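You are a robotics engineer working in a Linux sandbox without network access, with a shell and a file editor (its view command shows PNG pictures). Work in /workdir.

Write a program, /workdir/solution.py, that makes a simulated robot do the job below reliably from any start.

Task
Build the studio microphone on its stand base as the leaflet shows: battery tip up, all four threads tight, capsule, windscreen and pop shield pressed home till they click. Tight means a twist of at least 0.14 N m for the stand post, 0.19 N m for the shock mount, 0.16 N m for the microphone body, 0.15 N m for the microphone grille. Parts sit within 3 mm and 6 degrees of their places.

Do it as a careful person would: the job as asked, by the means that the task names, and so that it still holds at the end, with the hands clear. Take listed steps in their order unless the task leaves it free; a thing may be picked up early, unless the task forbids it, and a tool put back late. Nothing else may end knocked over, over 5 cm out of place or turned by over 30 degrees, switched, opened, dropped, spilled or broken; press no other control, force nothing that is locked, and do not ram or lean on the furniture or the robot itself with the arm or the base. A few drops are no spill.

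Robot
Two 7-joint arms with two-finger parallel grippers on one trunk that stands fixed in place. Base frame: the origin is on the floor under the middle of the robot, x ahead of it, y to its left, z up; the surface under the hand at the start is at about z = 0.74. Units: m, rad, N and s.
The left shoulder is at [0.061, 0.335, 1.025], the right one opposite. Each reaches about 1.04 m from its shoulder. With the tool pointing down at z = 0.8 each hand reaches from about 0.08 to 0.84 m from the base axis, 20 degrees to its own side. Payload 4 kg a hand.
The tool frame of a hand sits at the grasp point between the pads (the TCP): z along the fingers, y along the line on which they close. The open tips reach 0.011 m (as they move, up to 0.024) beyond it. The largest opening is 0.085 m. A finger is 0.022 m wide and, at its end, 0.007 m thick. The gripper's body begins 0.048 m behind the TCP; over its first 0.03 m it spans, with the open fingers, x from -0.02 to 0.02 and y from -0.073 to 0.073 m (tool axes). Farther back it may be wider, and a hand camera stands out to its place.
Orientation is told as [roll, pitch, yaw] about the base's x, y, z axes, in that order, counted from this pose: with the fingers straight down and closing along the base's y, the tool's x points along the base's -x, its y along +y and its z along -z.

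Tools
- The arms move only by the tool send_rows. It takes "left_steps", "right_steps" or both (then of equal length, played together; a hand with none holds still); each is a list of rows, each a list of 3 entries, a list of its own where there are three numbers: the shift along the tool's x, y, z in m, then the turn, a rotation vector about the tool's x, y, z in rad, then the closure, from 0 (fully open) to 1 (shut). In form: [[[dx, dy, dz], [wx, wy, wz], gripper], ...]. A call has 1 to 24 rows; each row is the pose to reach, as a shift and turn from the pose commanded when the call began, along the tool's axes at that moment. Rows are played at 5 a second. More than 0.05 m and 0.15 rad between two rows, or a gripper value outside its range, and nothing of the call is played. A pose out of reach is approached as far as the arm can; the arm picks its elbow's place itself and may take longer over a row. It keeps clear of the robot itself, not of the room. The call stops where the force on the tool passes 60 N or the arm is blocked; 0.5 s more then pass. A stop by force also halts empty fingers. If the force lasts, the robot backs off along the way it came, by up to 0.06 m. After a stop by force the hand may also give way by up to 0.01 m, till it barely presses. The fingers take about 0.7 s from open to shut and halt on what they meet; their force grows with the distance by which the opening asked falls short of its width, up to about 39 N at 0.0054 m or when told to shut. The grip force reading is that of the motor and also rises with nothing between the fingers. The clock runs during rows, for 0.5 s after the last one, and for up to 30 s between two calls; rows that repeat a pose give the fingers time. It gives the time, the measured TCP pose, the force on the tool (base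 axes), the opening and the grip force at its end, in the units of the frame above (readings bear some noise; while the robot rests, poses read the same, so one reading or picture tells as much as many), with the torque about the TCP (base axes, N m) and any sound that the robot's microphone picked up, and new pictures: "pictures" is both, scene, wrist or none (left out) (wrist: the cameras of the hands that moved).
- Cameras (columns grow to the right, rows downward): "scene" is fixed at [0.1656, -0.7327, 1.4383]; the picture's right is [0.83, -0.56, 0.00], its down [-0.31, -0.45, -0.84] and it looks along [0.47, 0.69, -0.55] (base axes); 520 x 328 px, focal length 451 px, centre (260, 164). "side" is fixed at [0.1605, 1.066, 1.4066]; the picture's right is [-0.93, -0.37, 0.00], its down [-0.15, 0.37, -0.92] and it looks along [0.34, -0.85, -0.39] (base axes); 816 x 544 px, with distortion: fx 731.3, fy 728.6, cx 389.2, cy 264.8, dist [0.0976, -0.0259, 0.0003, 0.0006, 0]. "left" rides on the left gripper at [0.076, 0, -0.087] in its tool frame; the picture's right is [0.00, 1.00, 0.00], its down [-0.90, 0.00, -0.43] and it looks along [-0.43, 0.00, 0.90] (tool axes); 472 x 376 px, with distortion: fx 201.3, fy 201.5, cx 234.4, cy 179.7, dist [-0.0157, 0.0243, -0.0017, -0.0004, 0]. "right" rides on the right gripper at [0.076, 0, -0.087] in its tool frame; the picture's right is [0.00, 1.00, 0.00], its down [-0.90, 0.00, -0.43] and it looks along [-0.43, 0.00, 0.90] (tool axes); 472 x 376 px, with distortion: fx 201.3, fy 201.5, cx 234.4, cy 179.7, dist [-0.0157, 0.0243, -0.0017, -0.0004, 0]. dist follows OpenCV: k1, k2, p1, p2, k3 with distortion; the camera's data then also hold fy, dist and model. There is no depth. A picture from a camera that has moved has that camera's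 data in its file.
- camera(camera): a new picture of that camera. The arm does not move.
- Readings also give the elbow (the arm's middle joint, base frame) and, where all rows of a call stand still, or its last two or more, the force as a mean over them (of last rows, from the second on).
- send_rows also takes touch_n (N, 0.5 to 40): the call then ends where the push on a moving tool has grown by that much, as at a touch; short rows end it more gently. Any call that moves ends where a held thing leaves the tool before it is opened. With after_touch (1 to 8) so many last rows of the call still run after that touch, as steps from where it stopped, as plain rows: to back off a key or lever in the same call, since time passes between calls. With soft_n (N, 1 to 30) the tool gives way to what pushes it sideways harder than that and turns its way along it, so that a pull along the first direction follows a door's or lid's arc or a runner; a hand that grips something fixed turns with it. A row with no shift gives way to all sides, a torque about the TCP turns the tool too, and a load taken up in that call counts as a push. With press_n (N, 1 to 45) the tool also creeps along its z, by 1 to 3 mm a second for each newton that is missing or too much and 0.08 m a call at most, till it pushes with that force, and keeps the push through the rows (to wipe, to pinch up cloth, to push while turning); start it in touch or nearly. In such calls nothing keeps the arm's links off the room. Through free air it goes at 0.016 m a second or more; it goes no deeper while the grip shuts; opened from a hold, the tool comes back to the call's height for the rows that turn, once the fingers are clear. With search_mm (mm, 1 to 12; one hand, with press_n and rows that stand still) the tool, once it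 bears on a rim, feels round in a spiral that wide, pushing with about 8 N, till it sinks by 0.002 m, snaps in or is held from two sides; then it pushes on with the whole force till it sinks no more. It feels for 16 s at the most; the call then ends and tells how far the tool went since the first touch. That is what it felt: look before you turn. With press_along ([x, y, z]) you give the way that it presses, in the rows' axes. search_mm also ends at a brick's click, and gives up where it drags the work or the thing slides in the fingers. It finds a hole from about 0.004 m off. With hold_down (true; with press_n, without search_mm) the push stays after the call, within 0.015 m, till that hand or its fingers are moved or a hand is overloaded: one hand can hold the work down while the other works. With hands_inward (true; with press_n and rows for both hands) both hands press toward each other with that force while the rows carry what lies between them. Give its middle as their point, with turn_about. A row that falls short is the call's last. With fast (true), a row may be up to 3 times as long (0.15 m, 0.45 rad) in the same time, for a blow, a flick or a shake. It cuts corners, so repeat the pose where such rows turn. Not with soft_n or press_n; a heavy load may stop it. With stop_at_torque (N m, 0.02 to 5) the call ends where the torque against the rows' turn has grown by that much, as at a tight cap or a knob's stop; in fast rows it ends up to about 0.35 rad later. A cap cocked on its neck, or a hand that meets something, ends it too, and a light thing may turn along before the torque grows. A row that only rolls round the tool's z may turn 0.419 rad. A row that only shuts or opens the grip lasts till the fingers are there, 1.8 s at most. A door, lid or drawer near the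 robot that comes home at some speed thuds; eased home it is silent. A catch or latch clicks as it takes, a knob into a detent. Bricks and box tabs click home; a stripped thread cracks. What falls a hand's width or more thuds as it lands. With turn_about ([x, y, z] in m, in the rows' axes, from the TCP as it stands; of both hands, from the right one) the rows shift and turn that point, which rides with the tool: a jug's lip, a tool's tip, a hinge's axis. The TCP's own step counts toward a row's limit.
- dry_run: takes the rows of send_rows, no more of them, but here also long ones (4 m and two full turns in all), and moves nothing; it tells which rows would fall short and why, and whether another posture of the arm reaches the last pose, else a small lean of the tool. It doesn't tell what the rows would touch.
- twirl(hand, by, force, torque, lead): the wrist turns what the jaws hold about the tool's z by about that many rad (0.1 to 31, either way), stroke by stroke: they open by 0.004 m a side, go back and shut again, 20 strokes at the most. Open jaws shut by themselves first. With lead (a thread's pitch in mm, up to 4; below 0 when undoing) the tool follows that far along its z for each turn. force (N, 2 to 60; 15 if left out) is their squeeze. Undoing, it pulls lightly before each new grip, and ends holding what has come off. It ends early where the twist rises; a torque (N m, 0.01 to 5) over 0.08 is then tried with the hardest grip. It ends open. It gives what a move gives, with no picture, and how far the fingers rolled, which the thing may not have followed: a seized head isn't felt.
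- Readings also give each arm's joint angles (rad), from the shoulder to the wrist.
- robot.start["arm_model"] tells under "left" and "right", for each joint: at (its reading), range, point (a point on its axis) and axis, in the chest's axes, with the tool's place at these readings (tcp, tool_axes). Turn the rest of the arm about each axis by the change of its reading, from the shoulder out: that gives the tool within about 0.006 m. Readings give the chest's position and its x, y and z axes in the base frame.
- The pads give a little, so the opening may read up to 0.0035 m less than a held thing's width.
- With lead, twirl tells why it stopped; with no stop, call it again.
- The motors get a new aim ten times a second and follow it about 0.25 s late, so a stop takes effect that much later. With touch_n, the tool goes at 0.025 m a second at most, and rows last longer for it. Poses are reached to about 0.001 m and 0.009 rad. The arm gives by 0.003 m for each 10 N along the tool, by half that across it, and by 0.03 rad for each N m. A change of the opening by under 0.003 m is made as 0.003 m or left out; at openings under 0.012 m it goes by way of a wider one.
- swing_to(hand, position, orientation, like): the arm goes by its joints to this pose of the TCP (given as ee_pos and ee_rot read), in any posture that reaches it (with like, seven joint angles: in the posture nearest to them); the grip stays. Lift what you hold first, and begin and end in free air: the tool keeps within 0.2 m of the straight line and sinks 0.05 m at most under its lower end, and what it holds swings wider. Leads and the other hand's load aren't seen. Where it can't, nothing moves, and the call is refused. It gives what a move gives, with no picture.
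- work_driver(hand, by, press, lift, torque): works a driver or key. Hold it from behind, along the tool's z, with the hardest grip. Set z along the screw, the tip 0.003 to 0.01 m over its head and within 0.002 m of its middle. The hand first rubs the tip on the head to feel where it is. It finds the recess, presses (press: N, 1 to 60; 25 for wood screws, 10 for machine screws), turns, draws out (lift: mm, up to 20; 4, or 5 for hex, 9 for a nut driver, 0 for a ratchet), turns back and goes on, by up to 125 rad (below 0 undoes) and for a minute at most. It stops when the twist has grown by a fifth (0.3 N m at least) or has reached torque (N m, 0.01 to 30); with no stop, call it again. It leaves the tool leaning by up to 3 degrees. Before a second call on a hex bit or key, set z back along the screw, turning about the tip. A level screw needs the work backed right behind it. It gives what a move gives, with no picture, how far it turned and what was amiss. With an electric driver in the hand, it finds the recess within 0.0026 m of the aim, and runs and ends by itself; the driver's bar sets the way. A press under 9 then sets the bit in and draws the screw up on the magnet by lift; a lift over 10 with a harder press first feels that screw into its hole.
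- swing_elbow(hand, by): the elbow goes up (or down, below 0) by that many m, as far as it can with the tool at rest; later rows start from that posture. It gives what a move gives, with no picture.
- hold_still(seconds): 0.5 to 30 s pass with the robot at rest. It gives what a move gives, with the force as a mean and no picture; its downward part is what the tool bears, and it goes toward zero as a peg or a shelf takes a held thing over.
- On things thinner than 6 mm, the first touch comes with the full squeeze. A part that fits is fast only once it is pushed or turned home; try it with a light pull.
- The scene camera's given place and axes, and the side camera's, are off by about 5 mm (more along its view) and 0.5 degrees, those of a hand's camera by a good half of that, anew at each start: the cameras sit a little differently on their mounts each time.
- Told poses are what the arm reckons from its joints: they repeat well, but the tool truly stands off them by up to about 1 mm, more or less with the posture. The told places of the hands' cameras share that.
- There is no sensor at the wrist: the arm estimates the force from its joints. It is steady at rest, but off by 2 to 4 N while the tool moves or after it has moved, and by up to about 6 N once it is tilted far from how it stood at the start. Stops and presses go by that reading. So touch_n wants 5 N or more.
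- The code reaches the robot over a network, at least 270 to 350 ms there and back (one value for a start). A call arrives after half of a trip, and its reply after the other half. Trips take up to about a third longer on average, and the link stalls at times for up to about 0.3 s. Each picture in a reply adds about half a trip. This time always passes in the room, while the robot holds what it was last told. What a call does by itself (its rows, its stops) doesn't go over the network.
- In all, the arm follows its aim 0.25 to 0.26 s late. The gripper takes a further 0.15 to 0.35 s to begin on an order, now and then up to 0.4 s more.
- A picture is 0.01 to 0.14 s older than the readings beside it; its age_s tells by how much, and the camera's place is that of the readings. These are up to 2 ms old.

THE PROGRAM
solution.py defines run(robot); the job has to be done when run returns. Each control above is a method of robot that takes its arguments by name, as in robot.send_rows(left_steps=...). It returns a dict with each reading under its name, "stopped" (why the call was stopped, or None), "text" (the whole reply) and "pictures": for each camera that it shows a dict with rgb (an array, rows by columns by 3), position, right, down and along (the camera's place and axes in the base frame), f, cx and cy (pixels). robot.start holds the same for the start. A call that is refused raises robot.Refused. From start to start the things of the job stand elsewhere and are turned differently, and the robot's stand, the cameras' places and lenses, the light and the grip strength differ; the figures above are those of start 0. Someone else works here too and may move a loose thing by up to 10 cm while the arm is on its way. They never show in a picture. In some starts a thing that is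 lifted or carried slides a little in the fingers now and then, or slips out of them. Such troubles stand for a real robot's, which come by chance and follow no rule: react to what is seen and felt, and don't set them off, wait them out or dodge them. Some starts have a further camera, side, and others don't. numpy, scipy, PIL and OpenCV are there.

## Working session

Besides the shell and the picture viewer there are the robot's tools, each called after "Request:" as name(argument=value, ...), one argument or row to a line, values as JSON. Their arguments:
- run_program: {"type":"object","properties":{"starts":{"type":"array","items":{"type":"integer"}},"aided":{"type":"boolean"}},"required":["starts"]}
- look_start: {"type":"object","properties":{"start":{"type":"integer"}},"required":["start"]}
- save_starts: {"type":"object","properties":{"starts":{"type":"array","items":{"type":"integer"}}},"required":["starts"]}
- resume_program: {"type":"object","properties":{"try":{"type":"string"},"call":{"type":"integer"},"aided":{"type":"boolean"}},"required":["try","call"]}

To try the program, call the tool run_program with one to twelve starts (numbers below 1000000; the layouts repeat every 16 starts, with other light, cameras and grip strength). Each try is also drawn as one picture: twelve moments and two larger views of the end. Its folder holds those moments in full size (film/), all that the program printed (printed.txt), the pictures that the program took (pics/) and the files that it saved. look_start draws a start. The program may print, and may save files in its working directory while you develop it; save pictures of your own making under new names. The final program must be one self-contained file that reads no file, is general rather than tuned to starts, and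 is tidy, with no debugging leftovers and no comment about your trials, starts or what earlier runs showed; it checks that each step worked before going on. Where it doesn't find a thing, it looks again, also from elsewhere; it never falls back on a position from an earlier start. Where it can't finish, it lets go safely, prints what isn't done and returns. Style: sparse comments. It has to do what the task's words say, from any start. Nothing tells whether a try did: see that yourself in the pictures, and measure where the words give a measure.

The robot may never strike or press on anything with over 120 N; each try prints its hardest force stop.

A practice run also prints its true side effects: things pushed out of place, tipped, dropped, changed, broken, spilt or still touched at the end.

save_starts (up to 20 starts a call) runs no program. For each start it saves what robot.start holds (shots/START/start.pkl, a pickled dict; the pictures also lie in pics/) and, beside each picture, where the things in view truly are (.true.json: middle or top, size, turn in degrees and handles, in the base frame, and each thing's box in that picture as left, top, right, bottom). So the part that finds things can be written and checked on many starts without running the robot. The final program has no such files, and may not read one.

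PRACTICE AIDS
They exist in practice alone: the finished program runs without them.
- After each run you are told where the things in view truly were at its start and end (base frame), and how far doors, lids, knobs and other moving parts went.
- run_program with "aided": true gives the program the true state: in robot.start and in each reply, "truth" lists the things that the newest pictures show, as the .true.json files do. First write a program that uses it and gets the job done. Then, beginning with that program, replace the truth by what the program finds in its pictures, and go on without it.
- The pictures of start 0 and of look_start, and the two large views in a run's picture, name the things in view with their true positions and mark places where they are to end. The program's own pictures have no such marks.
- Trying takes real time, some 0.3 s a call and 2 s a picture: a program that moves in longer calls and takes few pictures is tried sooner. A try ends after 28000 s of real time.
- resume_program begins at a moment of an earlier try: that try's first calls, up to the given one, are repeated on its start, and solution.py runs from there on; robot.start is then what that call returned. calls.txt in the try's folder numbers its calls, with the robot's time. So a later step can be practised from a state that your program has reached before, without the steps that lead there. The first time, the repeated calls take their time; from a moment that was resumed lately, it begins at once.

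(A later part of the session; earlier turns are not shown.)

View /tmp/m.png

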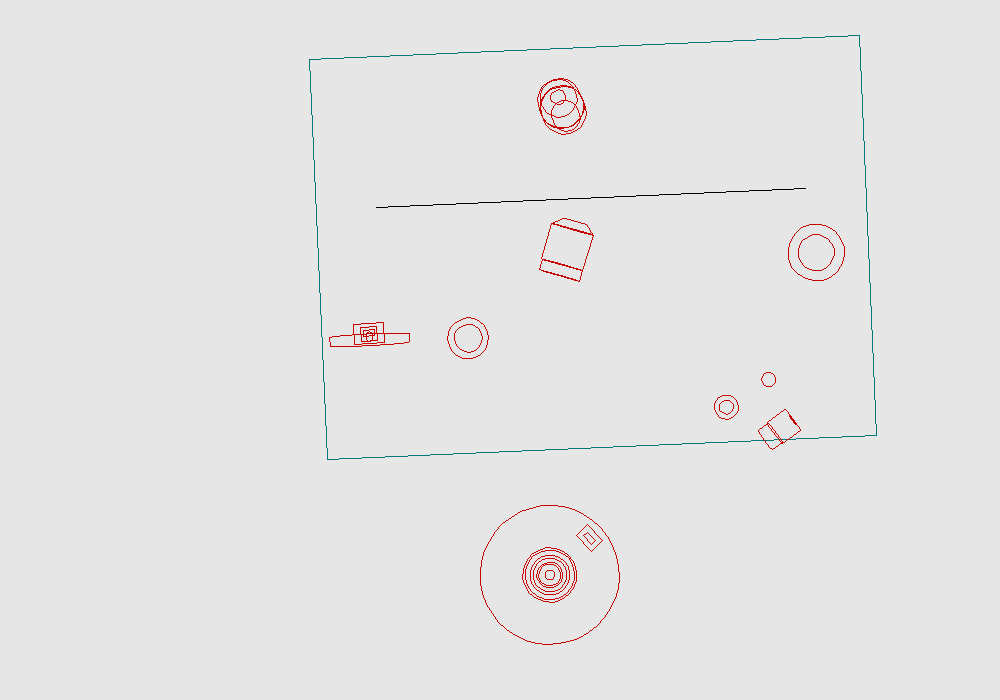

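```bash
cd /workdir; ls; wc -l src/*.py dev/*.py
```

```text
__pycache__
dev
pics
runs
shots
solution.py
src
start0
surv
   270 src/1_model.py
    37 src/2_colours.py
   146 src/3_vision.py
   238 src/4_scene.py
   139 src/5_arm.py
   235 src/6_plan.py
   397 src/7_job.py
  1462 dev/_sol.py
    27 dev/board0.py
    27 dev/dims.py
     7 dev/ed.py
    99 dev/hook.py
    42 dev/label.py
    14 dev/mont.py
    10 dev/p1.py
    83 dev/sl.py
     8 dev/t1.py
    23 dev/t2.py
    11 dev/t3.py
    19 dev/t4.py
    43 dev/t5.py
    15 dev/t6.py
    15 dev/t7.py
    25 dev/t8.py
    51 dev/train.py
    19 dev/vlib.py
   128 dev/xlib.py
  3590 total
```

```bash
cd /workdir; cat src/1_model.py src/3_vision.py
```

```text
"""Build the studio microphone on its stand base.

The wrist cameras find the parts by fitting solid models to the colours they see. The base is
set flat on the free strip of desk; each part is stood up, taken from above, and screwed or
pressed onto it. Lengths are in metres, except in the tables of shapes, which are in mm.
"""
from contextlib import suppress
from dataclasses import dataclass

import cv2
import numpy as np
from scipy.spatial.transform import Rotation

DESK, MAT, TRUNK = 0.740, 0.752, 0.15
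UP = np.array([0.0, 0.0, 1.0])
TOOL_DOWN = np.diag([-1.0, 1.0, -1.0])
SIDES = {"left": 1, "right": -1}
ROUND = np.arange(0, 360, 15)


class Trouble(Exception):
    """A step did not work."""


class Slipped(Trouble):
    """A part has left the fingers."""


# ---------------------------------------------------------------- geometry

def norm(v):
    return np.linalg.norm(v, axis=-1)


def unit(v):
    return v / np.maximum(norm(v), 1e-9)[..., None]


def turn(vector):
    return Rotation.from_rotvec(vector).as_matrix()


def angle_between(a, b):
    return np.arccos(np.clip(np.sum(a * b, axis=-1), -1, 1))


def swing(a, b):
    """The shortest turn from direction a to direction b, as a rotation vector."""
    return unit(np.cross(a, b)) * angle_between(a, b)


def rolled(R, angle):
    return R @ turn(UP * np.asarray(angle)[..., None])


def heading(angle):
    return np.stack([np.cos(angle), np.sin(angle), np.zeros_like(angle)], axis=-1)


def frame(z, x):
    """Axes with the given z, and x as near to the given one as can be."""
    z, x = np.broadcast_arrays(unit(z), x)
    y = unit(np.cross(z, x))
    return np.stack([np.cross(y, z), y, z], axis=-1)


def placed(points, p, R):
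    return points @ np.swapaxes(R, -1, -2) + p[..., None, :]


def placed_spheres(spheres, p, R):
    centres = placed(spheres[..., :3], p, R)
    return np.concatenate([centres, np.broadcast_to(spheres[..., 3:], (*centres.shape[:-1], 1))], -1)


def grid(*axes):
    return np.stack(np.meshgrid(*axes, indexing="ij"), axis=-1).reshape(-1, len(axes))


def climb(score, steps, halvings):
    """Pattern search from zero; score takes a batch of parameter vectors."""
    best = np.zeros(len(steps))
    top = score(best[None])[0]
    moves = np.concatenate([np.diag(steps), -np.diag(steps)])
    for _ in range(halvings + 1):
        for _ in range(12):
            gains = score(best + moves) - top
            if gains.max() <= 0:
                break
            joint = best + moves.T @ np.maximum(gains, 0) / gains.max()
            joint_gain = score(joint[None])[0] - top
            best = joint if joint_gain > gains.max() else best + moves[gains.argmax()]
            top += max(joint_gain, gains.max())
        moves = moves / 2
    return best, top


# ---------------------------------------------------------------- shapes

(UNKNOWN, WOOD, TEAL, PAPER, GREY, BLACK, CORD, STEEL, BRASS, GOLD, WHITE, GREEN, MESH,
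 FOAM, MIRROR) = range(15)
METALS = [STEEL, BRASS, GOLD]


class Piece:
    """A convex solid of one material: an upright cylinder, or a box if it has half sizes."""

    def __init__(self, material, low, high, size, top=None, at=(0, 0), across=False):
        self.material, self.round = material, np.isscalar(size)
        self.span, self.size, self.top = np.array([low, high]), size, top
        self.centre = np.array([*at, (low + high) / 2]) / 1000
        self.axes = np.eye(3)[:, [1, 2, 0]] if across else np.eye(3)
        self.half = np.array([*np.broadcast_to(size, 2), (high - low) / 2]) / 1000
        if self.round:
            outline = heading(np.linspace(0, 2 * np.pi, 40 if size > 30 else 20, endpoint=False))
        else:
            outline = grid([-1, 1], [-1, 1], [0])
        taper = 1 if top is None else top / size
        self.ends = (outline - UP) * self.half, (outline * taper + UP) * self.half

    def cut(self, lift, floor, ceiling):
        """What lies between two heights of the cylinder once it is lifted, or None."""
        span = self.span + 1000 * lift
        if span[1] > 1000 * floor + 0.5 and span[0] < 1000 * ceiling + 0.5:
            return Piece(self.material, *np.clip(span, 1000 * floor, 1000 * ceiling), self.size, self.top)
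        return None

    def points(self, spacing=1.0):
        share = np.linspace(0, 1, 2 + int(2 * self.half[2] / spacing))[:, None, None]
        points = (self.ends[0] * (1 - share) + self.ends[1] * share).reshape(-1, 3)
        return placed(points, self.centre, self.axes)

    def distance(self, points):
        q = np.abs((points - self.centre) @ self.axes)
        if self.round:
            q[..., 0], q[..., 1] = np.hypot(q[..., 0], q[..., 1]), -1
        q -= self.half
        return norm(np.maximum(q, 0)) + np.minimum(q.max(axis=-1), 0)


class Thing:
    """Pieces stacked along z from the thing's bottom; p and R place it, p is None if lost."""

    def __init__(self, name, pieces):
        self.name, self.p, self.R = name, None, np.eye(3)
        self.grip = GRIPS.get(name)
        self.shape(pieces)

    def shape(self, pieces):
        self.pieces = pieces
        corners = [piece.points() for piece in pieces]
        self.corners = np.concatenate(corners)
        self.cuts = np.cumsum([0] + [len(c) for c in corners])
        self.levels = np.array([piece.centre[2] for piece in pieces])
        self.solids = [piece for piece in pieces if piece.half[2] > 0]
        self.skin = np.concatenate([piece.points(0.008) for piece in self.solids])
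        self.length = self.corners[:, 2].max()
        self.radius = norm(self.corners[:, :2]).max()
        self.round = all(piece.round for piece in pieces)

    @property
    def axis(self):
        return self.R[:, 2]

    @property
    def middle(self):
        return self.p + self.axis * self.length / 2

    def moved_by(self, p, R):
        """How far its ends would be from where they are."""
        return max(norm(p - self.p), norm(p - self.p + (R[:, 2] - self.axis) * self.length))

    def distance(self, points):
        """Signed distance of points; beyond a few centimetres only a lower bound."""
        result = norm(points - self.middle) - np.hypot(self.radius, self.length / 2)
        near = result < 0.08
        local = (points[near] - self.p) @ self.R
        result[near] = np.min([piece.distance(local) for piece in self.solids], axis=0)
        return result


SOCKET_REACH, DISC_TOP = 0.054, 0.012
SHAPES = {
    "base": [Piece(GREY, 0, 12, 69.5), Piece(GREY, 12, 26, 13), Piece(STEEL, 26, 36, 4.7),
             Piece(BLACK, 12, 34, (8, 11), at=(54, 0)), Piece(STEEL, 34, 34, (8, 11), at=(54, 0)),
             Piece(BLACK, 34.1, 34.1, (2.5, 5.5), at=(54, 0))],
    "post": [Piece(BLACK, 0, 0, 5), Piece(STEEL, 0, 42, 11), Piece(STEEL, 42, 52, 4.7)],
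    "shock mount": [Piece(BLACK, 0, 11, 20), Piece(BLACK, 11, 34, 27.3), Piece(CORD, 34, 34, 25),
                    Piece(BLACK, 34.1, 34.1, 17)],
    "body": [Piece(STEEL, 0, 19, 13.5), Piece(BRASS, 19, 40, 22), Piece(BLACK, 40, 43, 22),
             Piece(BRASS, 43, 68, 22), Piece(GOLD, 68, 78, 18), Piece(BLACK, 78, 78, 7.5)],
    "battery": [Piece(GREEN, 0, 36, 7), Piece(WHITE, 36, 50, 7)],
    "capsule": [Piece(BLACK, 0, 0, 6), Piece(WHITE, 0, 22, 13.2), Piece(GOLD, 22, 34, 12)],
    "grille": [Piece(BLACK, 0, 0, 18.5), Piece(STEEL, 0, 11, 20.7), Piece(MESH, 11, 48, 21.4),
               Piece(MESH, 48, 56, 21.4, top=12)],
    "windscreen": [Piece(BLACK, 0, 0, 18), Piece(FOAM, 0, 45, 28.5), Piece(FOAM, 45, 55, 28.5, top=23)],
    "pop shield": [Piece(STEEL, 0, 18, (2.5, 5.5)), Piece(BLACK, 18, 58, (6, 8)),
                   Piece(BLACK, 58, 138, 3), Piece(BLACK, 174, 182, 40, across=True)],
}

# In mm: the width at the grip, where the fingertips are in a grip from above, and the heights
# at which a slanted grip may cross the axis.
GRIPS = {
    "base": (26, 15, ()),
    "post": (22, 20, (22, 29)),
    "shock mount": (54, 13, (22,)),
    "body": (44, 42, (42, 33, 52)),
    "battery": (14, 38, (26, 18, 34)),
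    "capsule": (26.5, 6, (15,)),
    "grille": (43, 18, (26, 34)),
    "windscreen": (57, 18, (26, 34)),
    "pop shield": (16, 201, (40, 46)),
}


@dataclass
class Seat:
    bottom: float       # of the seated part, over the bottom of the base
    joint: float        # the height from which the part shows
    inside: float       # this near its seat, the part has passed every rim
    pitch: float = 0.0  # of its thread, in mm
    push: float = 0.0   # a force that makes it click home
    feeler: float = 0.0  # the opening at which the fingertips land on its top


SEATS = {
    "post": Seat(0.026, 0.026, 0.0075, pitch=1.7),
    "shock mount": Seat(0.068, 0.068, 0.0075, pitch=1.7, feeler=0.048),
    "body": Seat(0.085, 0.102, 0.014, pitch=1.5),
    "battery": Seat(0.127, 0.163, 0.03),
    "capsule": Seat(0.163, 0.163, 0.011, push=36),
    "grille": Seat(0.155, 0.155, 0.005, pitch=1.2),
    "windscreen": Seat(0.1665, 0.1665, 0.06, push=20),
    "pop shield": Seat(0.016, 0.034, 0.014, push=34),
}

# The mat's own axes: x from its front edge toward the leaflet, y to the left, z from its top.
MAT_HALF_WIDTH, DESK_EDGE = 0.275, -0.255
LEAFLET_FOOT, LEAFLET_HALF_WIDTH, LEAFLET_LEAN = 0.25, 0.215, np.radians(32)
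LEAFLET_TOP, OTHER_LEAFLETS, WALL = 0.28, 0.36, 0.47
FIXTURES = {
    "small ring": ((0.035, -0.126, 0), [Piece(WHITE, 0, 16, 12), Piece(BLACK, 16, 16, 7)]),
    "large ring": ((0.115, 0.129, 0), [Piece(WHITE, 0, 16, 20.5), Piece(TEAL, 16, 16, 14)]),
    "holder": ((0.124, 0.228, 0), [Piece(WHITE, 0, 17, (10, 15))]),
}

WIDEST = 0.085
CAMERA_PLACE, CAMERA_ALONG = np.array([0.076, 0.0, -0.087]), unit(np.array([-0.43, 0.0, 0.903]))

# Rows of x, y, z in the tool's axes and a radius; a finger's are from the inner edge of its tip.
FINGER = np.array([(x * side, y, z, 0) for side in (-1, 0, 1) for x, y, z in (
    (11, 0, 0), (11, 7, 0), (11, 0, -18), (11, 8, -14), (11, 0, -36), (12, 15, -24),
    (14, 20, -38), (14, 31, -50), (14, 31, -64), (20, 10, -56))]) / 1000
PALM = np.array([(0, y, -68, 21) for y in (-45, -22, 0, 22, 45)]
                + [(0, 0, z, 42) for z in (-100, -125)]
                + [(0, 0, z, 52) for z in (-160, -200, -240, -280, -320)]
                + [(82, 0, -97, 23), (56, 0, -114, 12), (-41, 0, -94, 21), (-41, 0, -112, 21)]
                + [(62, y, -155, 24) for y in (-28, 0, 28)]) / 1000


def tip_reach(gap):
    return np.sqrt(0.0575 ** 2 - (gap / 2 - 0.0057) ** 2) - 0.033


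def hand_spheres(gap):
    """The hand as spheres in its tool axes, for one opening or an array of them."""
    gap = np.asarray(gap, float)[..., None, None]
    finger = FINGER + gap / 2 * [0, 1, 0, 0] + tip_reach(gap) * [0, 0, 1, 0]
    palm = np.broadcast_to(PALM, (*finger.shape[:-2], *PALM.shape))
    return np.concatenate([finger, finger * [1, -1, 1, 1], palm], axis=-2)
PALM_ROW = 285
EDGE_BLUR = 1.0


class View:
    """A wrist picture, undistorted, with the odds of each material at each pixel."""

    def __init__(self, picture, correction, gap):
        self.focal = np.array([picture["f"], picture.get("fy", picture["f"])])
        self.centre = np.array([picture["cx"], picture["cy"]]) - 0.5
        self.told_p = np.array(picture["position"])
        self.told_R = np.column_stack([picture["right"], picture["down"], picture["along"]])
        matrix = np.eye(3)
        matrix[:2] = np.column_stack([np.diag(self.focal), self.centre])
        lens = np.array(picture.get("dist", [0.0] * 5))
        rgb = np.ascontiguousarray(picture["rgb"], dtype=np.uint8)
        self.size = np.array(rgb.shape[1::-1])
        seen = cv2.undistort(np.full(rgb.shape[:2], 255, np.uint8), matrix, lens)
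        seen[PALM_ROW:] = 0
        self.p, self.R = CAMERA_PLACE, frame(CAMERA_ALONG, [0, 1, 0])
        for finger in hand_spheres(gap)[:-len(PALM), :3].reshape(2, -1, 3):
            outline = cv2.convexHull(self.project(finger).astype(np.int32))
            cv2.polylines(cv2.fillConvexPoly(seen, outline, 0), [outline], True, 0, 14)
        self.seen = seen == 255
        self.aim(correction)
        logs = np.log(cv2.undistort(rgb, matrix, lens).astype(np.float32) + 8)
        green = logs[..., 1]
        chroma = cv2.GaussianBlur(logs @ LOG_COLOUR_AXES.T, (0, 0), 0.7)
        grain = cv2.GaussianBlur(np.abs(green - cv2.GaussianBlur(green, (0, 0), 1.5)), (0, 0), 1.5)
        self.colour = np.dstack([chroma, green, np.log(grain + 0.02)])

    def aim(self, correction):
        """Place the camera, given its shift and turn from where it is told to be."""
        self.p = self.told_p + self.told_R @ correction[:3]
        self.R = self.told_R @ turn(correction[3:])

    def project(self, points):
        local = (points - self.p) @ self.R
        return local[..., :2] / np.maximum(local[..., 2:], 1e-3) * self.focal + self.centre

    def sample(self, image, points):
        """The image's values where the points appear, and which of them are seen at all."""
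        pixels = np.rint(self.project(points)).astype(int)
        inside = np.clip(pixels, 0, self.size - 1)
        at = inside[:, 1], inside[:, 0]
        return image[at], self.seen[at] & (inside == pixels).all(axis=1)

    def classify(self, mat):
        pixels = grid(np.arange(self.size[1]), np.arange(self.size[0]))[:, ::-1]
        rays = np.c_[(pixels - self.centre) / self.focal, np.ones(len(pixels))] @ self.R.T
        self.ground = mat.backdrop(self.p, rays).reshape(self.seen.shape)
        self.balance()
        mean, spread = COLOURS[:, 3:7], COLOURS[:, 7:]
        x = self.colour.reshape(-1, 4)
        log_density = (x ** 2 @ (-0.5 / spread ** 2).T + x @ (mean / spread ** 2).T
                       - np.sum(0.5 * (mean / spread) ** 2 + np.log(spread), axis=1))
        density = np.exp(log_density - log_density.max(axis=1, keepdims=True))
        density *= np.where(self.ground.reshape(-1, 1) == WOOD, COLOURS[:, 1], COLOURS[:, 2])
        odds = density @ (COLOURS[:, :1] == np.arange(MIRROR + 1)) + 1e-12
        odds /= odds.sum(axis=1, keepdims=True)
        odds[:, [GREY, BLACK]] = odds[:, [GREY, BLACK]] @ [[1, 0.4], [0.2, 1]]
        # The side of upright metal mostly mirrors what it stands on.
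        odds[:, MIRROR] = (0.3 * odds[:, [*METALS, GREY, BLACK, MESH]].sum(axis=1)
                           + 0.7 * odds[:, [WOOD, TEAL]].sum(axis=1))
        self.odds = np.log(odds + 0.02).astype(np.float32).reshape(*self.seen.shape, -1)

    def balance(self):
        offsets = np.concatenate([self.colour[self.seen & (self.ground == material)][::7, :3] - usual
                                  for material, usual in GROUND_COLOURS.items()])
        if len(offsets) > 100:
            cast = np.median(offsets, axis=0)
            for reach in (0.25, 0.12):
                cast = np.median(offsets[norm(offsets[:, :2] - cast[:2]) <= reach], axis=0)
            self.colour[..., :3] -= np.nan_to_num(cast)

    def paint(self, thing, p, R, margin=0):
        """For each pose: a window of the picture, and 1 + the material expected in it or 0."""
        pixels = self.project(placed(thing.corners, p, R))
        counts = np.diff(thing.cuts)
        centres = np.add.reduceat(pixels, thing.cuts[:-1], axis=1) / counts[:, None]
        pixels -= EDGE_BLUR * unit(pixels - np.repeat(centres, counts, axis=1))
        low = np.clip(pixels.min(axis=1) - margin, 0, self.size).astype(int)
        high = np.clip(pixels.max(axis=1) + margin + 2, 0, self.size).astype(int)
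        fixed = np.rint(np.clip(pixels - low[:, None], -2000, 2000) * 16).astype(np.int32)
        level = np.sum((self.p - p) * R[:, :, 2], axis=1)
        orders = np.argsort(-np.abs(thing.levels - level[:, None]), axis=1)
        for (u0, v0), (u1, v1), corners, order, up in zip(low, high, fixed, orders, R[:, 2, 2]):
            labels = np.zeros((v1 - v0, u1 - u0), np.uint8)
            for i in order if labels.size else ():
                outline, material = corners[thing.cuts[i]:thing.cuts[i + 1]], thing.pieces[i].material
                if material in METALS and abs(up) > 0.8:
                    cv2.fillConvexPoly(labels, cv2.convexHull(outline), 1 + MIRROR, shift=4)
                    outline = outline.reshape(2, -1, 2)[int(up > 0)]
                cv2.fillConvexPoly(labels, cv2.convexHull(outline), 1 + material, shift=4)
            yield (slice(v0, v1), slice(u0, u1)), labels


class Mat:
    """The mat with the leaflet that leans on it."""

    def __init__(self, views):
        cells = grid(np.arange(0.25, 1.0, 0.004), np.arange(-0.7, 0.7, 0.004), [MAT])
        votes = np.zeros(len(cells))
        samples = [view.sample(view.colour[..., :2] @ [1, 0.5], cells) for view in views]
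        wood = np.percentile(np.concatenate([warmth[seen] for warmth, seen in samples]), 65)
        for warmth, seen in samples:
            votes += seen * ((warmth < wood - 0.48) * 1.0 - (warmth > wood - 0.25))
        cells, votes = cells[votes != 0], np.sign(votes[votes != 0])
        near = cells[(votes > 0) & (cells[:, 0] > 0.38)]
        if len(near) < 1500:
            raise Trouble("the mat was not found")
        guess = np.array([np.percentile(near[:, 0], 10), np.median(near[:, 1]), 0.0])

        def agreement(change):
            x, y, yaw = guess + change
            self.p, self.R = np.array([x, y, MAT]), turn(UP * yaw)
            return votes @ np.clip(0.5 - self.outside(self.local(cells)) / 0.004, 0, 1)

        best, _ = climb(lambda changes: np.array([agreement(c) for c in changes]),
                        [0.02, 0.02, 0.04], 5)
        agreement(best)
        self.leaflet_normal = np.array([-np.cos(LEAFLET_LEAN), 0, np.sin(LEAFLET_LEAN)])

    def local(self, points):
        return (points - self.p) @ self.R

    @staticmethod
    def outside(local):
        return np.maximum(-local[..., 0], np.abs(local[..., 1]) - MAT_HALF_WIDTH)

    def height(self, points):
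        return np.where(self.outside(self.local(points)) < 0.001, MAT, DESK)

    def before_leaflet(self, local):
        return (local - [LEAFLET_FOOT, 0, 0]) @ self.leaflet_normal

    def backdrop(self, origin, rays):
        """The material that each ray meets where no part is in the way."""
        origin, rays = self.local(origin), rays @ self.R
        hits = origin + rays * (origin[2] / np.maximum(-rays[:, 2:], 1e-6))
        ground = np.where(self.outside(hits) < 0, TEAL, WOOD)
        ground[(hits[:, 0] < DESK_EDGE) | (hits[:, 0] > 0.48) | (np.abs(hits[:, 1]) > 0.9)] = UNKNOWN
        closing = np.maximum(-rays @ self.leaflet_normal, 1e-6)
        hits = origin + rays * (self.before_leaflet(origin) / closing)[:, None]
        ground[(np.abs(hits[:, 1]) < LEAFLET_HALF_WIDTH) & (np.abs(hits[:, 2] - 0.135) < 0.135)] = PAPER
        return ground
```

```bash
cd /workdir; cat src/4_scene.py src/5_arm.py
```

```text
SURE = 0.35


class Fit:
    """Scores poses of one thing by how much better they explain the pictures than its absence."""

    def __init__(self, scene, thing, views):
        self.scene, self.thing, self.views, self.gains = scene, thing, views, []
        for view in views:
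            expected, taken = view.ground.copy(), np.zeros_like(view.seen)
            for other in sorted(scene.things(thing), key=lambda t: -norm(t.middle - view.p)):
                (window, labels), = view.paint(other, other.p[None], other.R[None])
                expected[window][labels > 0] = labels[labels > 0] - 1
                taken[window] |= labels > 0
            gain = np.zeros((*taken.shape, MIRROR + 3), np.float32)
            gain[..., 1:-1] = view.odds - np.take_along_axis(view.odds, expected[..., None], 2)
            gain[..., -1] = -gain.max(axis=2)
            gain[expected == UNKNOWN] = np.clip(gain[expected == UNKNOWN], -1, 0.2)
            gain[taken] = np.maximum(gain[taken], 0) / 2
            gain[~view.seen] = 0
            self.gains.append(gain)
        self.index = np.arange(taken.size).reshape(taken.shape) * (MIRROR + 3)

    def evidence(self, p, R, rim=False):
        """Summed gain of each pose; with rim, less what is left unexplained just around it."""
        total = np.zeros(len(p))
        for view, gain in zip(self.views, self.gains):
            for i, (window, labels) in enumerate(view.paint(self.thing, p, R, 4 * rim)):
                if rim and labels.size:
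                    near, far = (cv2.dilate(labels, np.ones((n, n), np.uint8)) for n in (3, 9))
                    labels[(far > 0) & (near == 0)] = MIRROR + 2
                total[i] += gain.take(self.index[window] + labels).sum()
        return total

    def area(self, p, R):
        """The pixels that the thing would show in all the pictures together."""
        return sum(np.count_nonzero(view.seen[window] & (labels > 0)) for view in self.views
                   for window, labels in view.paint(self.thing, p[None], R[None]))

    def quality(self, p, R):
        return self.evidence(p[None], R[None], rim=True)[0] / (self.area(p, R) + 100)

    def settle(self, p, R):
        points = placed(self.thing.skin, p, R)
        return p - UP * (points[..., 2] - self.scene.height(points, self.thing)).min(axis=-1)[..., None]

    def refine(self, p, R, step=0.004, halvings=3):
        thing = self.thing
        centre = UP * thing.length / 2
        if thing.round:
            R = frame(R[:, 2], UP + [0.01, 0.003, 0])
        middle, area = p + R @ centre, self.area(p, R) + 100
        lever = max(thing.length / 2, thing.radius)

        def poses(changes):
            changes = np.pad(changes, ((0, 0), (0, thing.round)))
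            turned = R @ turn(changes[:, 3:] / lever)
            rest = self.settle(middle + changes[:, :3] - turned @ centre, turned)
            return rest + UP * changes[:, 2:3], turned

        def score(changes):
            ps, Rs = poses(changes)
            height = (ps + Rs @ centre)[:, 2] + 2 * np.abs(changes[:, 2])
            return self.evidence(ps, Rs) / area - 25 * height

        best, _ = climb(score, [step] * (6 - thing.round), halvings)
        ps, Rs = poses(best[None])
        return ps[0], Rs[0]

    def adjust(self, p, R, leeway, pivot=None, axes=np.eye(3)):
        """The best fit near a pose, given how far it may well shift along and turn about the axes."""
        freedoms = np.diag(leeway)[np.flatnonzero(leeway)]
        pivot = p if pivot is None else pivot

        def poses(changes):
            shift, spin = (half @ axes.T for half in np.hsplit(changes @ freedoms, 2))
            return pivot + shift + turn(spin) @ (p - pivot), turn(spin) @ R

        best, _ = climb(lambda changes: self.evidence(*poses(changes)) - 10 * norm(changes) ** 2,
                        [0.5] * len(freedoms), 4)
        ps, Rs = poses(best[None])
        return ps[0], Rs[0]

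    def at_rest(self, p, R):
        """The best fit near a pose that stands or lies flat."""
        thing = self.thing
        middle = p + R[:, 2] * thing.length / 2
        if thing.round:
            R = frame(R[:, 2], UP + [0.01, 0.003, 0])
        steepest = R[:, np.abs(R[2]).argmax()]
        R = turn(swing(steepest * np.sign(steepest[2]), UP)) @ R
        p = self.settle(middle - R[:, 2] * thing.length / 2, R)
        yaw = 0 if thing.round and abs(R[2, 2]) > 0.5 else 0.2
        return self.adjust(p, R, [0.008, 0.008, 0, 0, 0, yaw], p + R[:, 2] * thing.length / 2)

    def propped(self, p, R):
        """Whether there is a step or a thing that it could lean on in this pose."""
        skin = placed(self.thing.skin, p, R)
        return (np.ptp(self.scene.height(skin, self.thing)) > 0
                or self.scene.clearance(np.pad(skin, ((0, 0), (0, 1))), self.thing) < 0.002)

    def track(self, p, R):
        """The best fit near a pose, or like it, in which the thing could stay."""
        free = [self.refine(*pose, 0.002, 2) for pose in self.variants(*self.refine(p, R))]
        poses = [self.at_rest(*pose) for pose in [(p, R), *free]]
        return self.choose(poses + [pose for pose in free if self.propped(*pose)])

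    def find(self):
        """The thing's pose, near its last one or elsewhere; p is None if it is not in sight."""
        thing, holder = self.thing, self.scene.holder
        if thing.name == "pop shield":
            pose = self.adjust(holder.p, holder.R, [0.0007, 0.0007, 0, 0.04, 0.04, 0.05])
            if self.quality(*pose) > 2 * SURE:
                return pose
        poses = [] if thing.p is None else [self.track(thing.p, thing.R)]
        if not poses or self.quality(*poses[0]) < 3 * SURE or thing.moved_by(*poses[0]) > 0.008:
            poses.append(self.track(*self.search()))
        pose = self.choose(poses)
        return pose if self.quality(*pose) > SURE else (None, thing.R)

    def postures(self):
        around = np.linspace(0, 2 * np.pi, 16, endpoint=False)
        if self.thing.name == "base":
            return turn(UP * around[:, None])
        lying = frame(heading(around), UP)
        return np.concatenate([lying, [np.eye(3), TOOL_DOWN]]) if self.thing.round else lying

    def spots(self, cue, count=6):
        """Places on the desk where the pictures agree on a blob of the cue's size and colour."""
        along, across = np.arange(DESK_EDGE, LEAFLET_FOOT + 0.1, 0.005), np.arange(-0.6, 0.6, 0.005)
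        cells = placed(grid(along, across, [0]), self.scene.mat.p, self.scene.mat.R)
        cells[:, 2] = self.scene.height(cells, self.thing) + 1.4 * cue.half.min()
        own = [1 + piece.material for piece in self.thing.solids]
        votes, voters = np.zeros(len(cells)), np.zeros(len(cells))
        for view, gain in zip(self.views, self.gains):
            values, seen = view.sample(gain, cells)
            votes += seen * np.maximum(values[:, own].max(axis=1) + values[:, 1 + cue.material], 0)
            voters += seen
        votes = (votes / (voters + 0.5)).reshape(len(along), -1)
        blur = 0.7 * cue.half[0] / 0.005
        blobs = cv2.GaussianBlur(votes, (0, 0), blur) - cv2.GaussianBlur(votes, (0, 0), 2.5 * blur)
        peaks = np.flatnonzero(blobs == cv2.dilate(blobs, np.ones((5, 5), np.uint8)))
        return cells[peaks[np.argsort(-blobs.flat[peaks])[:count]]]

    def search(self):
        """A rough fit, anywhere on the desk."""
        cue = max(self.thing.solids, key=lambda piece: piece.half[0] * piece.half[1:].max())
        turns, starts = self.postures(), []
        for spot in self.spots(cue):
            ps = self.settle(spot - turns @ cue.centre, turns)
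            scores = self.evidence(ps, turns, rim=True)
            starts += [(scores[i], ps[i], turns[i]) for i in np.argsort(-scores)[:3]]
        starts.sort(key=lambda start: -start[0])
        return self.choose([self.refine(p, R, 0.006, 1) for _, p, R in starts[:6]])

    def variants(self, p, R):
        """The pose, and others that look much like it."""
        if self.thing.name == "base":
            turns = R @ turn(UP * np.linspace(0, 2 * np.pi, 48)[:, None])
            return [(p, turns[self.evidence(np.tile(p, (48, 1)), turns).argmax()])]
        if self.thing.round:
            return [(p, R), (p + R[:, 2] * self.thing.length, R @ TOOL_DOWN)]
        return [(p, R)]

    def choose(self, poses):
        return poses[self.evidence(*map(np.array, zip(*poses)), rim=True).argmax()]


class Scene:
    """What is known of the desk: the mat, what is fixed on it, and the parts."""

    def __init__(self):
        self.mat, self.holder, self.fixtures, self.fitted = None, None, [], []
        self.parts = {name: Thing(name, pieces) for name, pieces in SHAPES.items()}
        self.base = self.parts["base"]

    def find_mat(self, views):
        self.mat, self.fixtures = Mat(views), []
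        for name, (place, pieces) in FIXTURES.items():
            fixture = Thing(name, pieces)
            fixture.p, fixture.R = self.mat.p + self.mat.R @ place, self.mat.R
            self.fixtures.append(fixture)
        self.holder = self.fixtures[-1]

    def things(self, apart_from=None):
        return [thing for thing in (*self.fixtures, *self.parts.values())
                if thing is not apart_from and thing.p is not None]

    def height(self, points, thing):
        """Of what the thing could rest on at these points: the desk, the mat or the base's disc."""
        ground, base = self.mat.height(points), self.base
        if base in self.fitted and thing is not base:
            ground[norm(points[..., :2] - base.p[:2]) < base.radius] = base.p[2] + DISC_TOP
        return ground

    def headroom(self, spheres):
        """How far each set of spheres is above the desk and the mat."""
        local = self.mat.local(spheres[..., :3])
        above_mat = np.maximum(local[..., 2], self.mat.outside(local))
        return (np.minimum(spheres[..., 2] - DESK, above_mat) - spheres[..., 3]).min(axis=-1)

    def clearance(self, spheres, apart_from=None):
        """How far each set of spheres is from all that stands on the desk or around it."""
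        points = spheres[..., :3]
        local = self.mat.local(points)
        aside = np.abs(local[..., 1])
        between = np.minimum(aside - LEAFLET_HALF_WIDTH, OTHER_LEAFLETS - aside)
        least = np.max([self.mat.before_leaflet(local), local[..., 2] - LEAFLET_TOP, between], axis=0)
        least = np.min([least, WALL - local[..., 0], norm(points[..., :2]) - TRUNK], axis=0)
        for thing in self.things(apart_from):
            least = np.minimum(least, thing.distance(points))
        return (least - spheres[..., 3]).min(axis=-1)

    def stands(self, part):
        """Whether the part is upright, on level ground."""
        around = part.p + part.radius * heading(np.radians(ROUND))
        return angle_between(part.axis, UP) < 0.1 and np.ptp(self.height(around, part)) == 0

    def seat(self, part):
        """The part's place in the finished microphone; the pop shield's x points at it."""
        p = self.base.p + UP * SEATS[part.name].bottom
        if part.round:
            return p, np.eye(3)
        return p + self.base.R[:, 0] * SOCKET_REACH, self.base.R @ turn(np.pi * UP)

    def join(self, part):
        """Make the seated part one thing with the base, leaving out what is hidden."""
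        seat = SEATS[part.name]
        self.fitted.append(part)
        if seat.pitch:
            self.base.grip = part.grip[0], part.grip[1] + 1000 * seat.bottom, ()
        if part.round:
            lower = [piece.cut(0, -1, seat.joint) if piece.round else piece for piece in self.base.pieces]
            upper = [piece.cut(seat.bottom, seat.joint, 1) for piece in part.pieces]
            self.base.shape([piece for piece in lower + upper if piece])
            del self.parts[part.name]


# ---------------------------------------------------------------- arms

LOAD_SHIFTED = "left the tool"


def path(corners, R0, R1, stride, turned=(0, 1), winding=0):
    """Rows of poses along the corners, with a rest at each; turned is the share of the way from
    R0 to R1 at each corner. The tool's z swings the short way, and the tool rolls about it."""
    tilt = swing(R0[:, 2], R1[:, 2])
    rest = (turn(tilt) @ R0).T @ R1
    roll = np.arctan2(rest[1, 0], rest[0, 0]) + 2 * np.pi * winding
    keys, rows = np.c_[corners, turned], []
    for start, end in zip(keys, keys[1:]):
        angle = (end[3] - start[3]) * np.hypot(norm(tilt), roll)
        count = int(np.ceil(max(norm(end[:3] - start[:3]) / stride, angle / 0.1)))
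        rows += [*np.linspace(start, end, count + 1)[1:], end]
    rows = np.array(rows)
    return rows[:, :3], rolled(turn(rows[:, 3:] * tilt) @ R0, rows[:, 3] * roll)


class Arm:
    def __init__(self, robot, hand):
        self.robot, self.hand, self.side = robot, hand, SIDES[hand]
        model, chest = robot.start["arm_model"][hand], np.array(robot.start["chest position"])
        self.zero, self.limits = np.array(model["at"]), np.array(model["range"]).T
        self.pivots, self.axes = np.array(model["point"]) + chest, unit(np.array(model["axis"]))
        self.tcp = np.array(model["tcp"]) + chest
        self.tool = Rotation.from_matrix(np.array(model["tool_axes"]).T).as_matrix()
        self.correction = np.zeros(6)
        self.closure, self.heard = 0.0, ""
        self.load = None
        self.read(robot.start)

    def read(self, reply):
        self.p = np.array(reply[f"{self.hand}_ee_pos"])
        self.R = Rotation.from_euler("xyz", reply[f"{self.hand}_ee_rot"]).as_matrix() @ TOOL_DOWN
        self.q = np.array(reply[f"{self.hand}_joint angles"])
        self.gap = reply[f"{self.hand}_finger_gap"]
        self.force = np.array(reply[f"{self.hand}_ft_force"])
        self.torque = np.array(reply[f"{self.hand}_ft_torque"])
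        self.stopped = reply.get("stopped") or ""
        self.heard += " ".join(line for line in reply["text"].splitlines() if line.startswith("heard"))
        if self.load:
            self.load.follow()
        return reply

    def kinematics(self, q):
        """Tool poses, Jacobians and the joints' places for a batch of joint angles."""
        R, shift = np.tile(np.eye(3), (len(q), 1, 1)), np.zeros((len(q), 3))
        pivots, axes = np.empty((2, len(q), 7, 3))
        for i in range(7):
            pivots[:, i], axes[:, i] = R @ self.pivots[i] + shift, R @ self.axes[i]
            R = R @ turn(np.outer(q[:, i] - self.zero[i], self.axes[i]))
            shift = pivots[:, i] - R @ self.pivots[i]
        p = R @ self.tcp + shift
        jacobian = np.concatenate([np.cross(axes, p[:, None] - pivots), 0.3 * axes], axis=2)
        return p, R @ self.tool, jacobian.transpose(0, 2, 1), pivots

    def solve(self, p, R, near=None, rounds=25):
        """Joint angles for a batch of poses, and their strain: 0 easy, over 1 out of reach."""
        if near is None:
            way = p - 0.3 * R[:, :, 2] - self.pivots[1]
            q = np.tile([0, 0.5, 0, 1.5, 0, 1.1, 0], (len(p), 1))
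            q[:, 0] = self.axes[0, 2] * np.arctan2(way[:, 1], way[:, 0])
            rest = self.kinematics(q)[1].transpose(0, 2, 1) @ R
            q[:, 6] = np.arctan2(rest[:, 1, 0], rest[:, 0, 0]) * (self.axes[6] @ self.tool[:, 2])
        else:
            q = np.broadcast_to(near, (len(p), 7)).copy()
        low, high = self.limits - [[0] * 6 + [9], [0] * 6 + [-9]]
        for _ in range(rounds):
            at, axes, jacobian, _ = self.kinematics(q)
            error = np.c_[p - at, 0.3 * Rotation.from_matrix(R @ axes.transpose(0, 2, 1)).as_rotvec()]
            transposed = jacobian.transpose(0, 2, 1)
            inverse = transposed @ np.linalg.inv(jacobian @ transposed + 2e-4 * np.eye(6))
            wish = (0.3 * (np.clip(q, low + 0.5, high - 0.5) - q) - q * [0, 0, 0.1, 0, 0, 0, 0])
            step = wish + (inverse @ (error[..., None] - jacobian @ wish[..., None]))[..., 0]
            q = np.clip(q + step / np.maximum(1, np.abs(step).max(axis=1) / 0.4)[:, None], low, high)
        if near is None:
            q[:, 6] = (q[:, 6] + np.pi) % (2 * np.pi) - np.pi
        room = np.c_[q - self.limits[0], self.limits[1] - q, 1.6 - q[:, 0], q[:, 3] - 0.25, q[:, 5] - 0.05]
        strain = np.maximum(0, 1 - room / 0.45) ** 2 * 1.7
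        return q, strain.max(axis=1) + np.maximum(0, norm(error) - 0.002) / 0.003

    def upright(self, p, roll):
        """The tool's axes when it points down at p, rolled from the middle of the wrist's range."""
        return rolled(frame(-UP, p - self.pivots[1]), roll)

    def forearm(self, q):
        """Spheres along the lower forearm, for a batch of joint angles."""
        pivots = self.kinematics(q)[3]
        centres = pivots[:, 5:6] + (pivots[:, 3:4] - pivots[:, 5:6]) * np.linspace(0, 0.45, 4)[:, None]
        return np.pad(centres, ((0, 0), (0, 0), (0, 1)), constant_values=0.06)

    def play(self, ps, Rs, **options):
        """Send the tool through these poses; False if a call was stopped."""
        for first in range(0, len(ps), 24):
            shifts = (ps[first:first + 24] - self.p) @ self.R
            turns = Rotation.from_matrix(self.R.T @ Rs[first:first + 24]).as_rotvec()
            rows = [[s, t, self.closure] for s, t in zip(shifts.tolist(), turns.tolist())]
            self.read(self.robot.send_rows(**{f"{self.hand}_steps": rows}, **options))
            if self.stopped:
                return False
        return True

    def move(self, p, R=None, stride=0.02, **options):
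        """Go straight to a pose, also if the load shifts; False if something else stops the tool."""
        R = self.R if R is None else R
        while not self.play(*path([self.p, p], self.R, R, stride), **options):
            if LOAD_SHIFTED not in self.stopped:
                return False
        return True

    def mend_posture(self):
        """The arm lets its elbow sink, or begins with its shoulder turned round; the plans count
        on the elbow being up."""
        q = self.solve(self.p[None], self.R[None])[0][0]
        if self.p[2] > 1.0 and not self.load and abs(q[0] - self.q[0]) > 1.0:
            angles = Rotation.from_matrix(self.R @ TOOL_DOWN).as_euler("xyz")
            with suppress(self.robot.Refused):
                self.read(self.robot.swing_to(hand=self.hand, position=self.p.tolist(),
                                              orientation=angles.tolist(), like=q.tolist()))
        wanted, now = self.kinematics(np.array([q, self.q]))[3][:, 3, 2]
        if wanted - now > 0.015:
            self.read(self.robot.swing_elbow(hand=self.hand, by=float(wanted - now)))

    def settle_at(self, p, R):
        for _ in range(3):
            if norm(p - self.p) > 0.0004 or norm(R - self.R).max() > 0.004:
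                self.move(p, R)

    def grip(self, gap):
        self.closure = float(np.clip(1 - gap / WIDEST, 0, 1))
        self.play(self.p[None], self.R[None])

    def press(self, force, seconds, **options):
        rows = int(5 * seconds)
        self.play(np.tile(self.p, (rows, 1)), np.tile(self.R, (rows, 1, 1)), press_n=force, **options)
```

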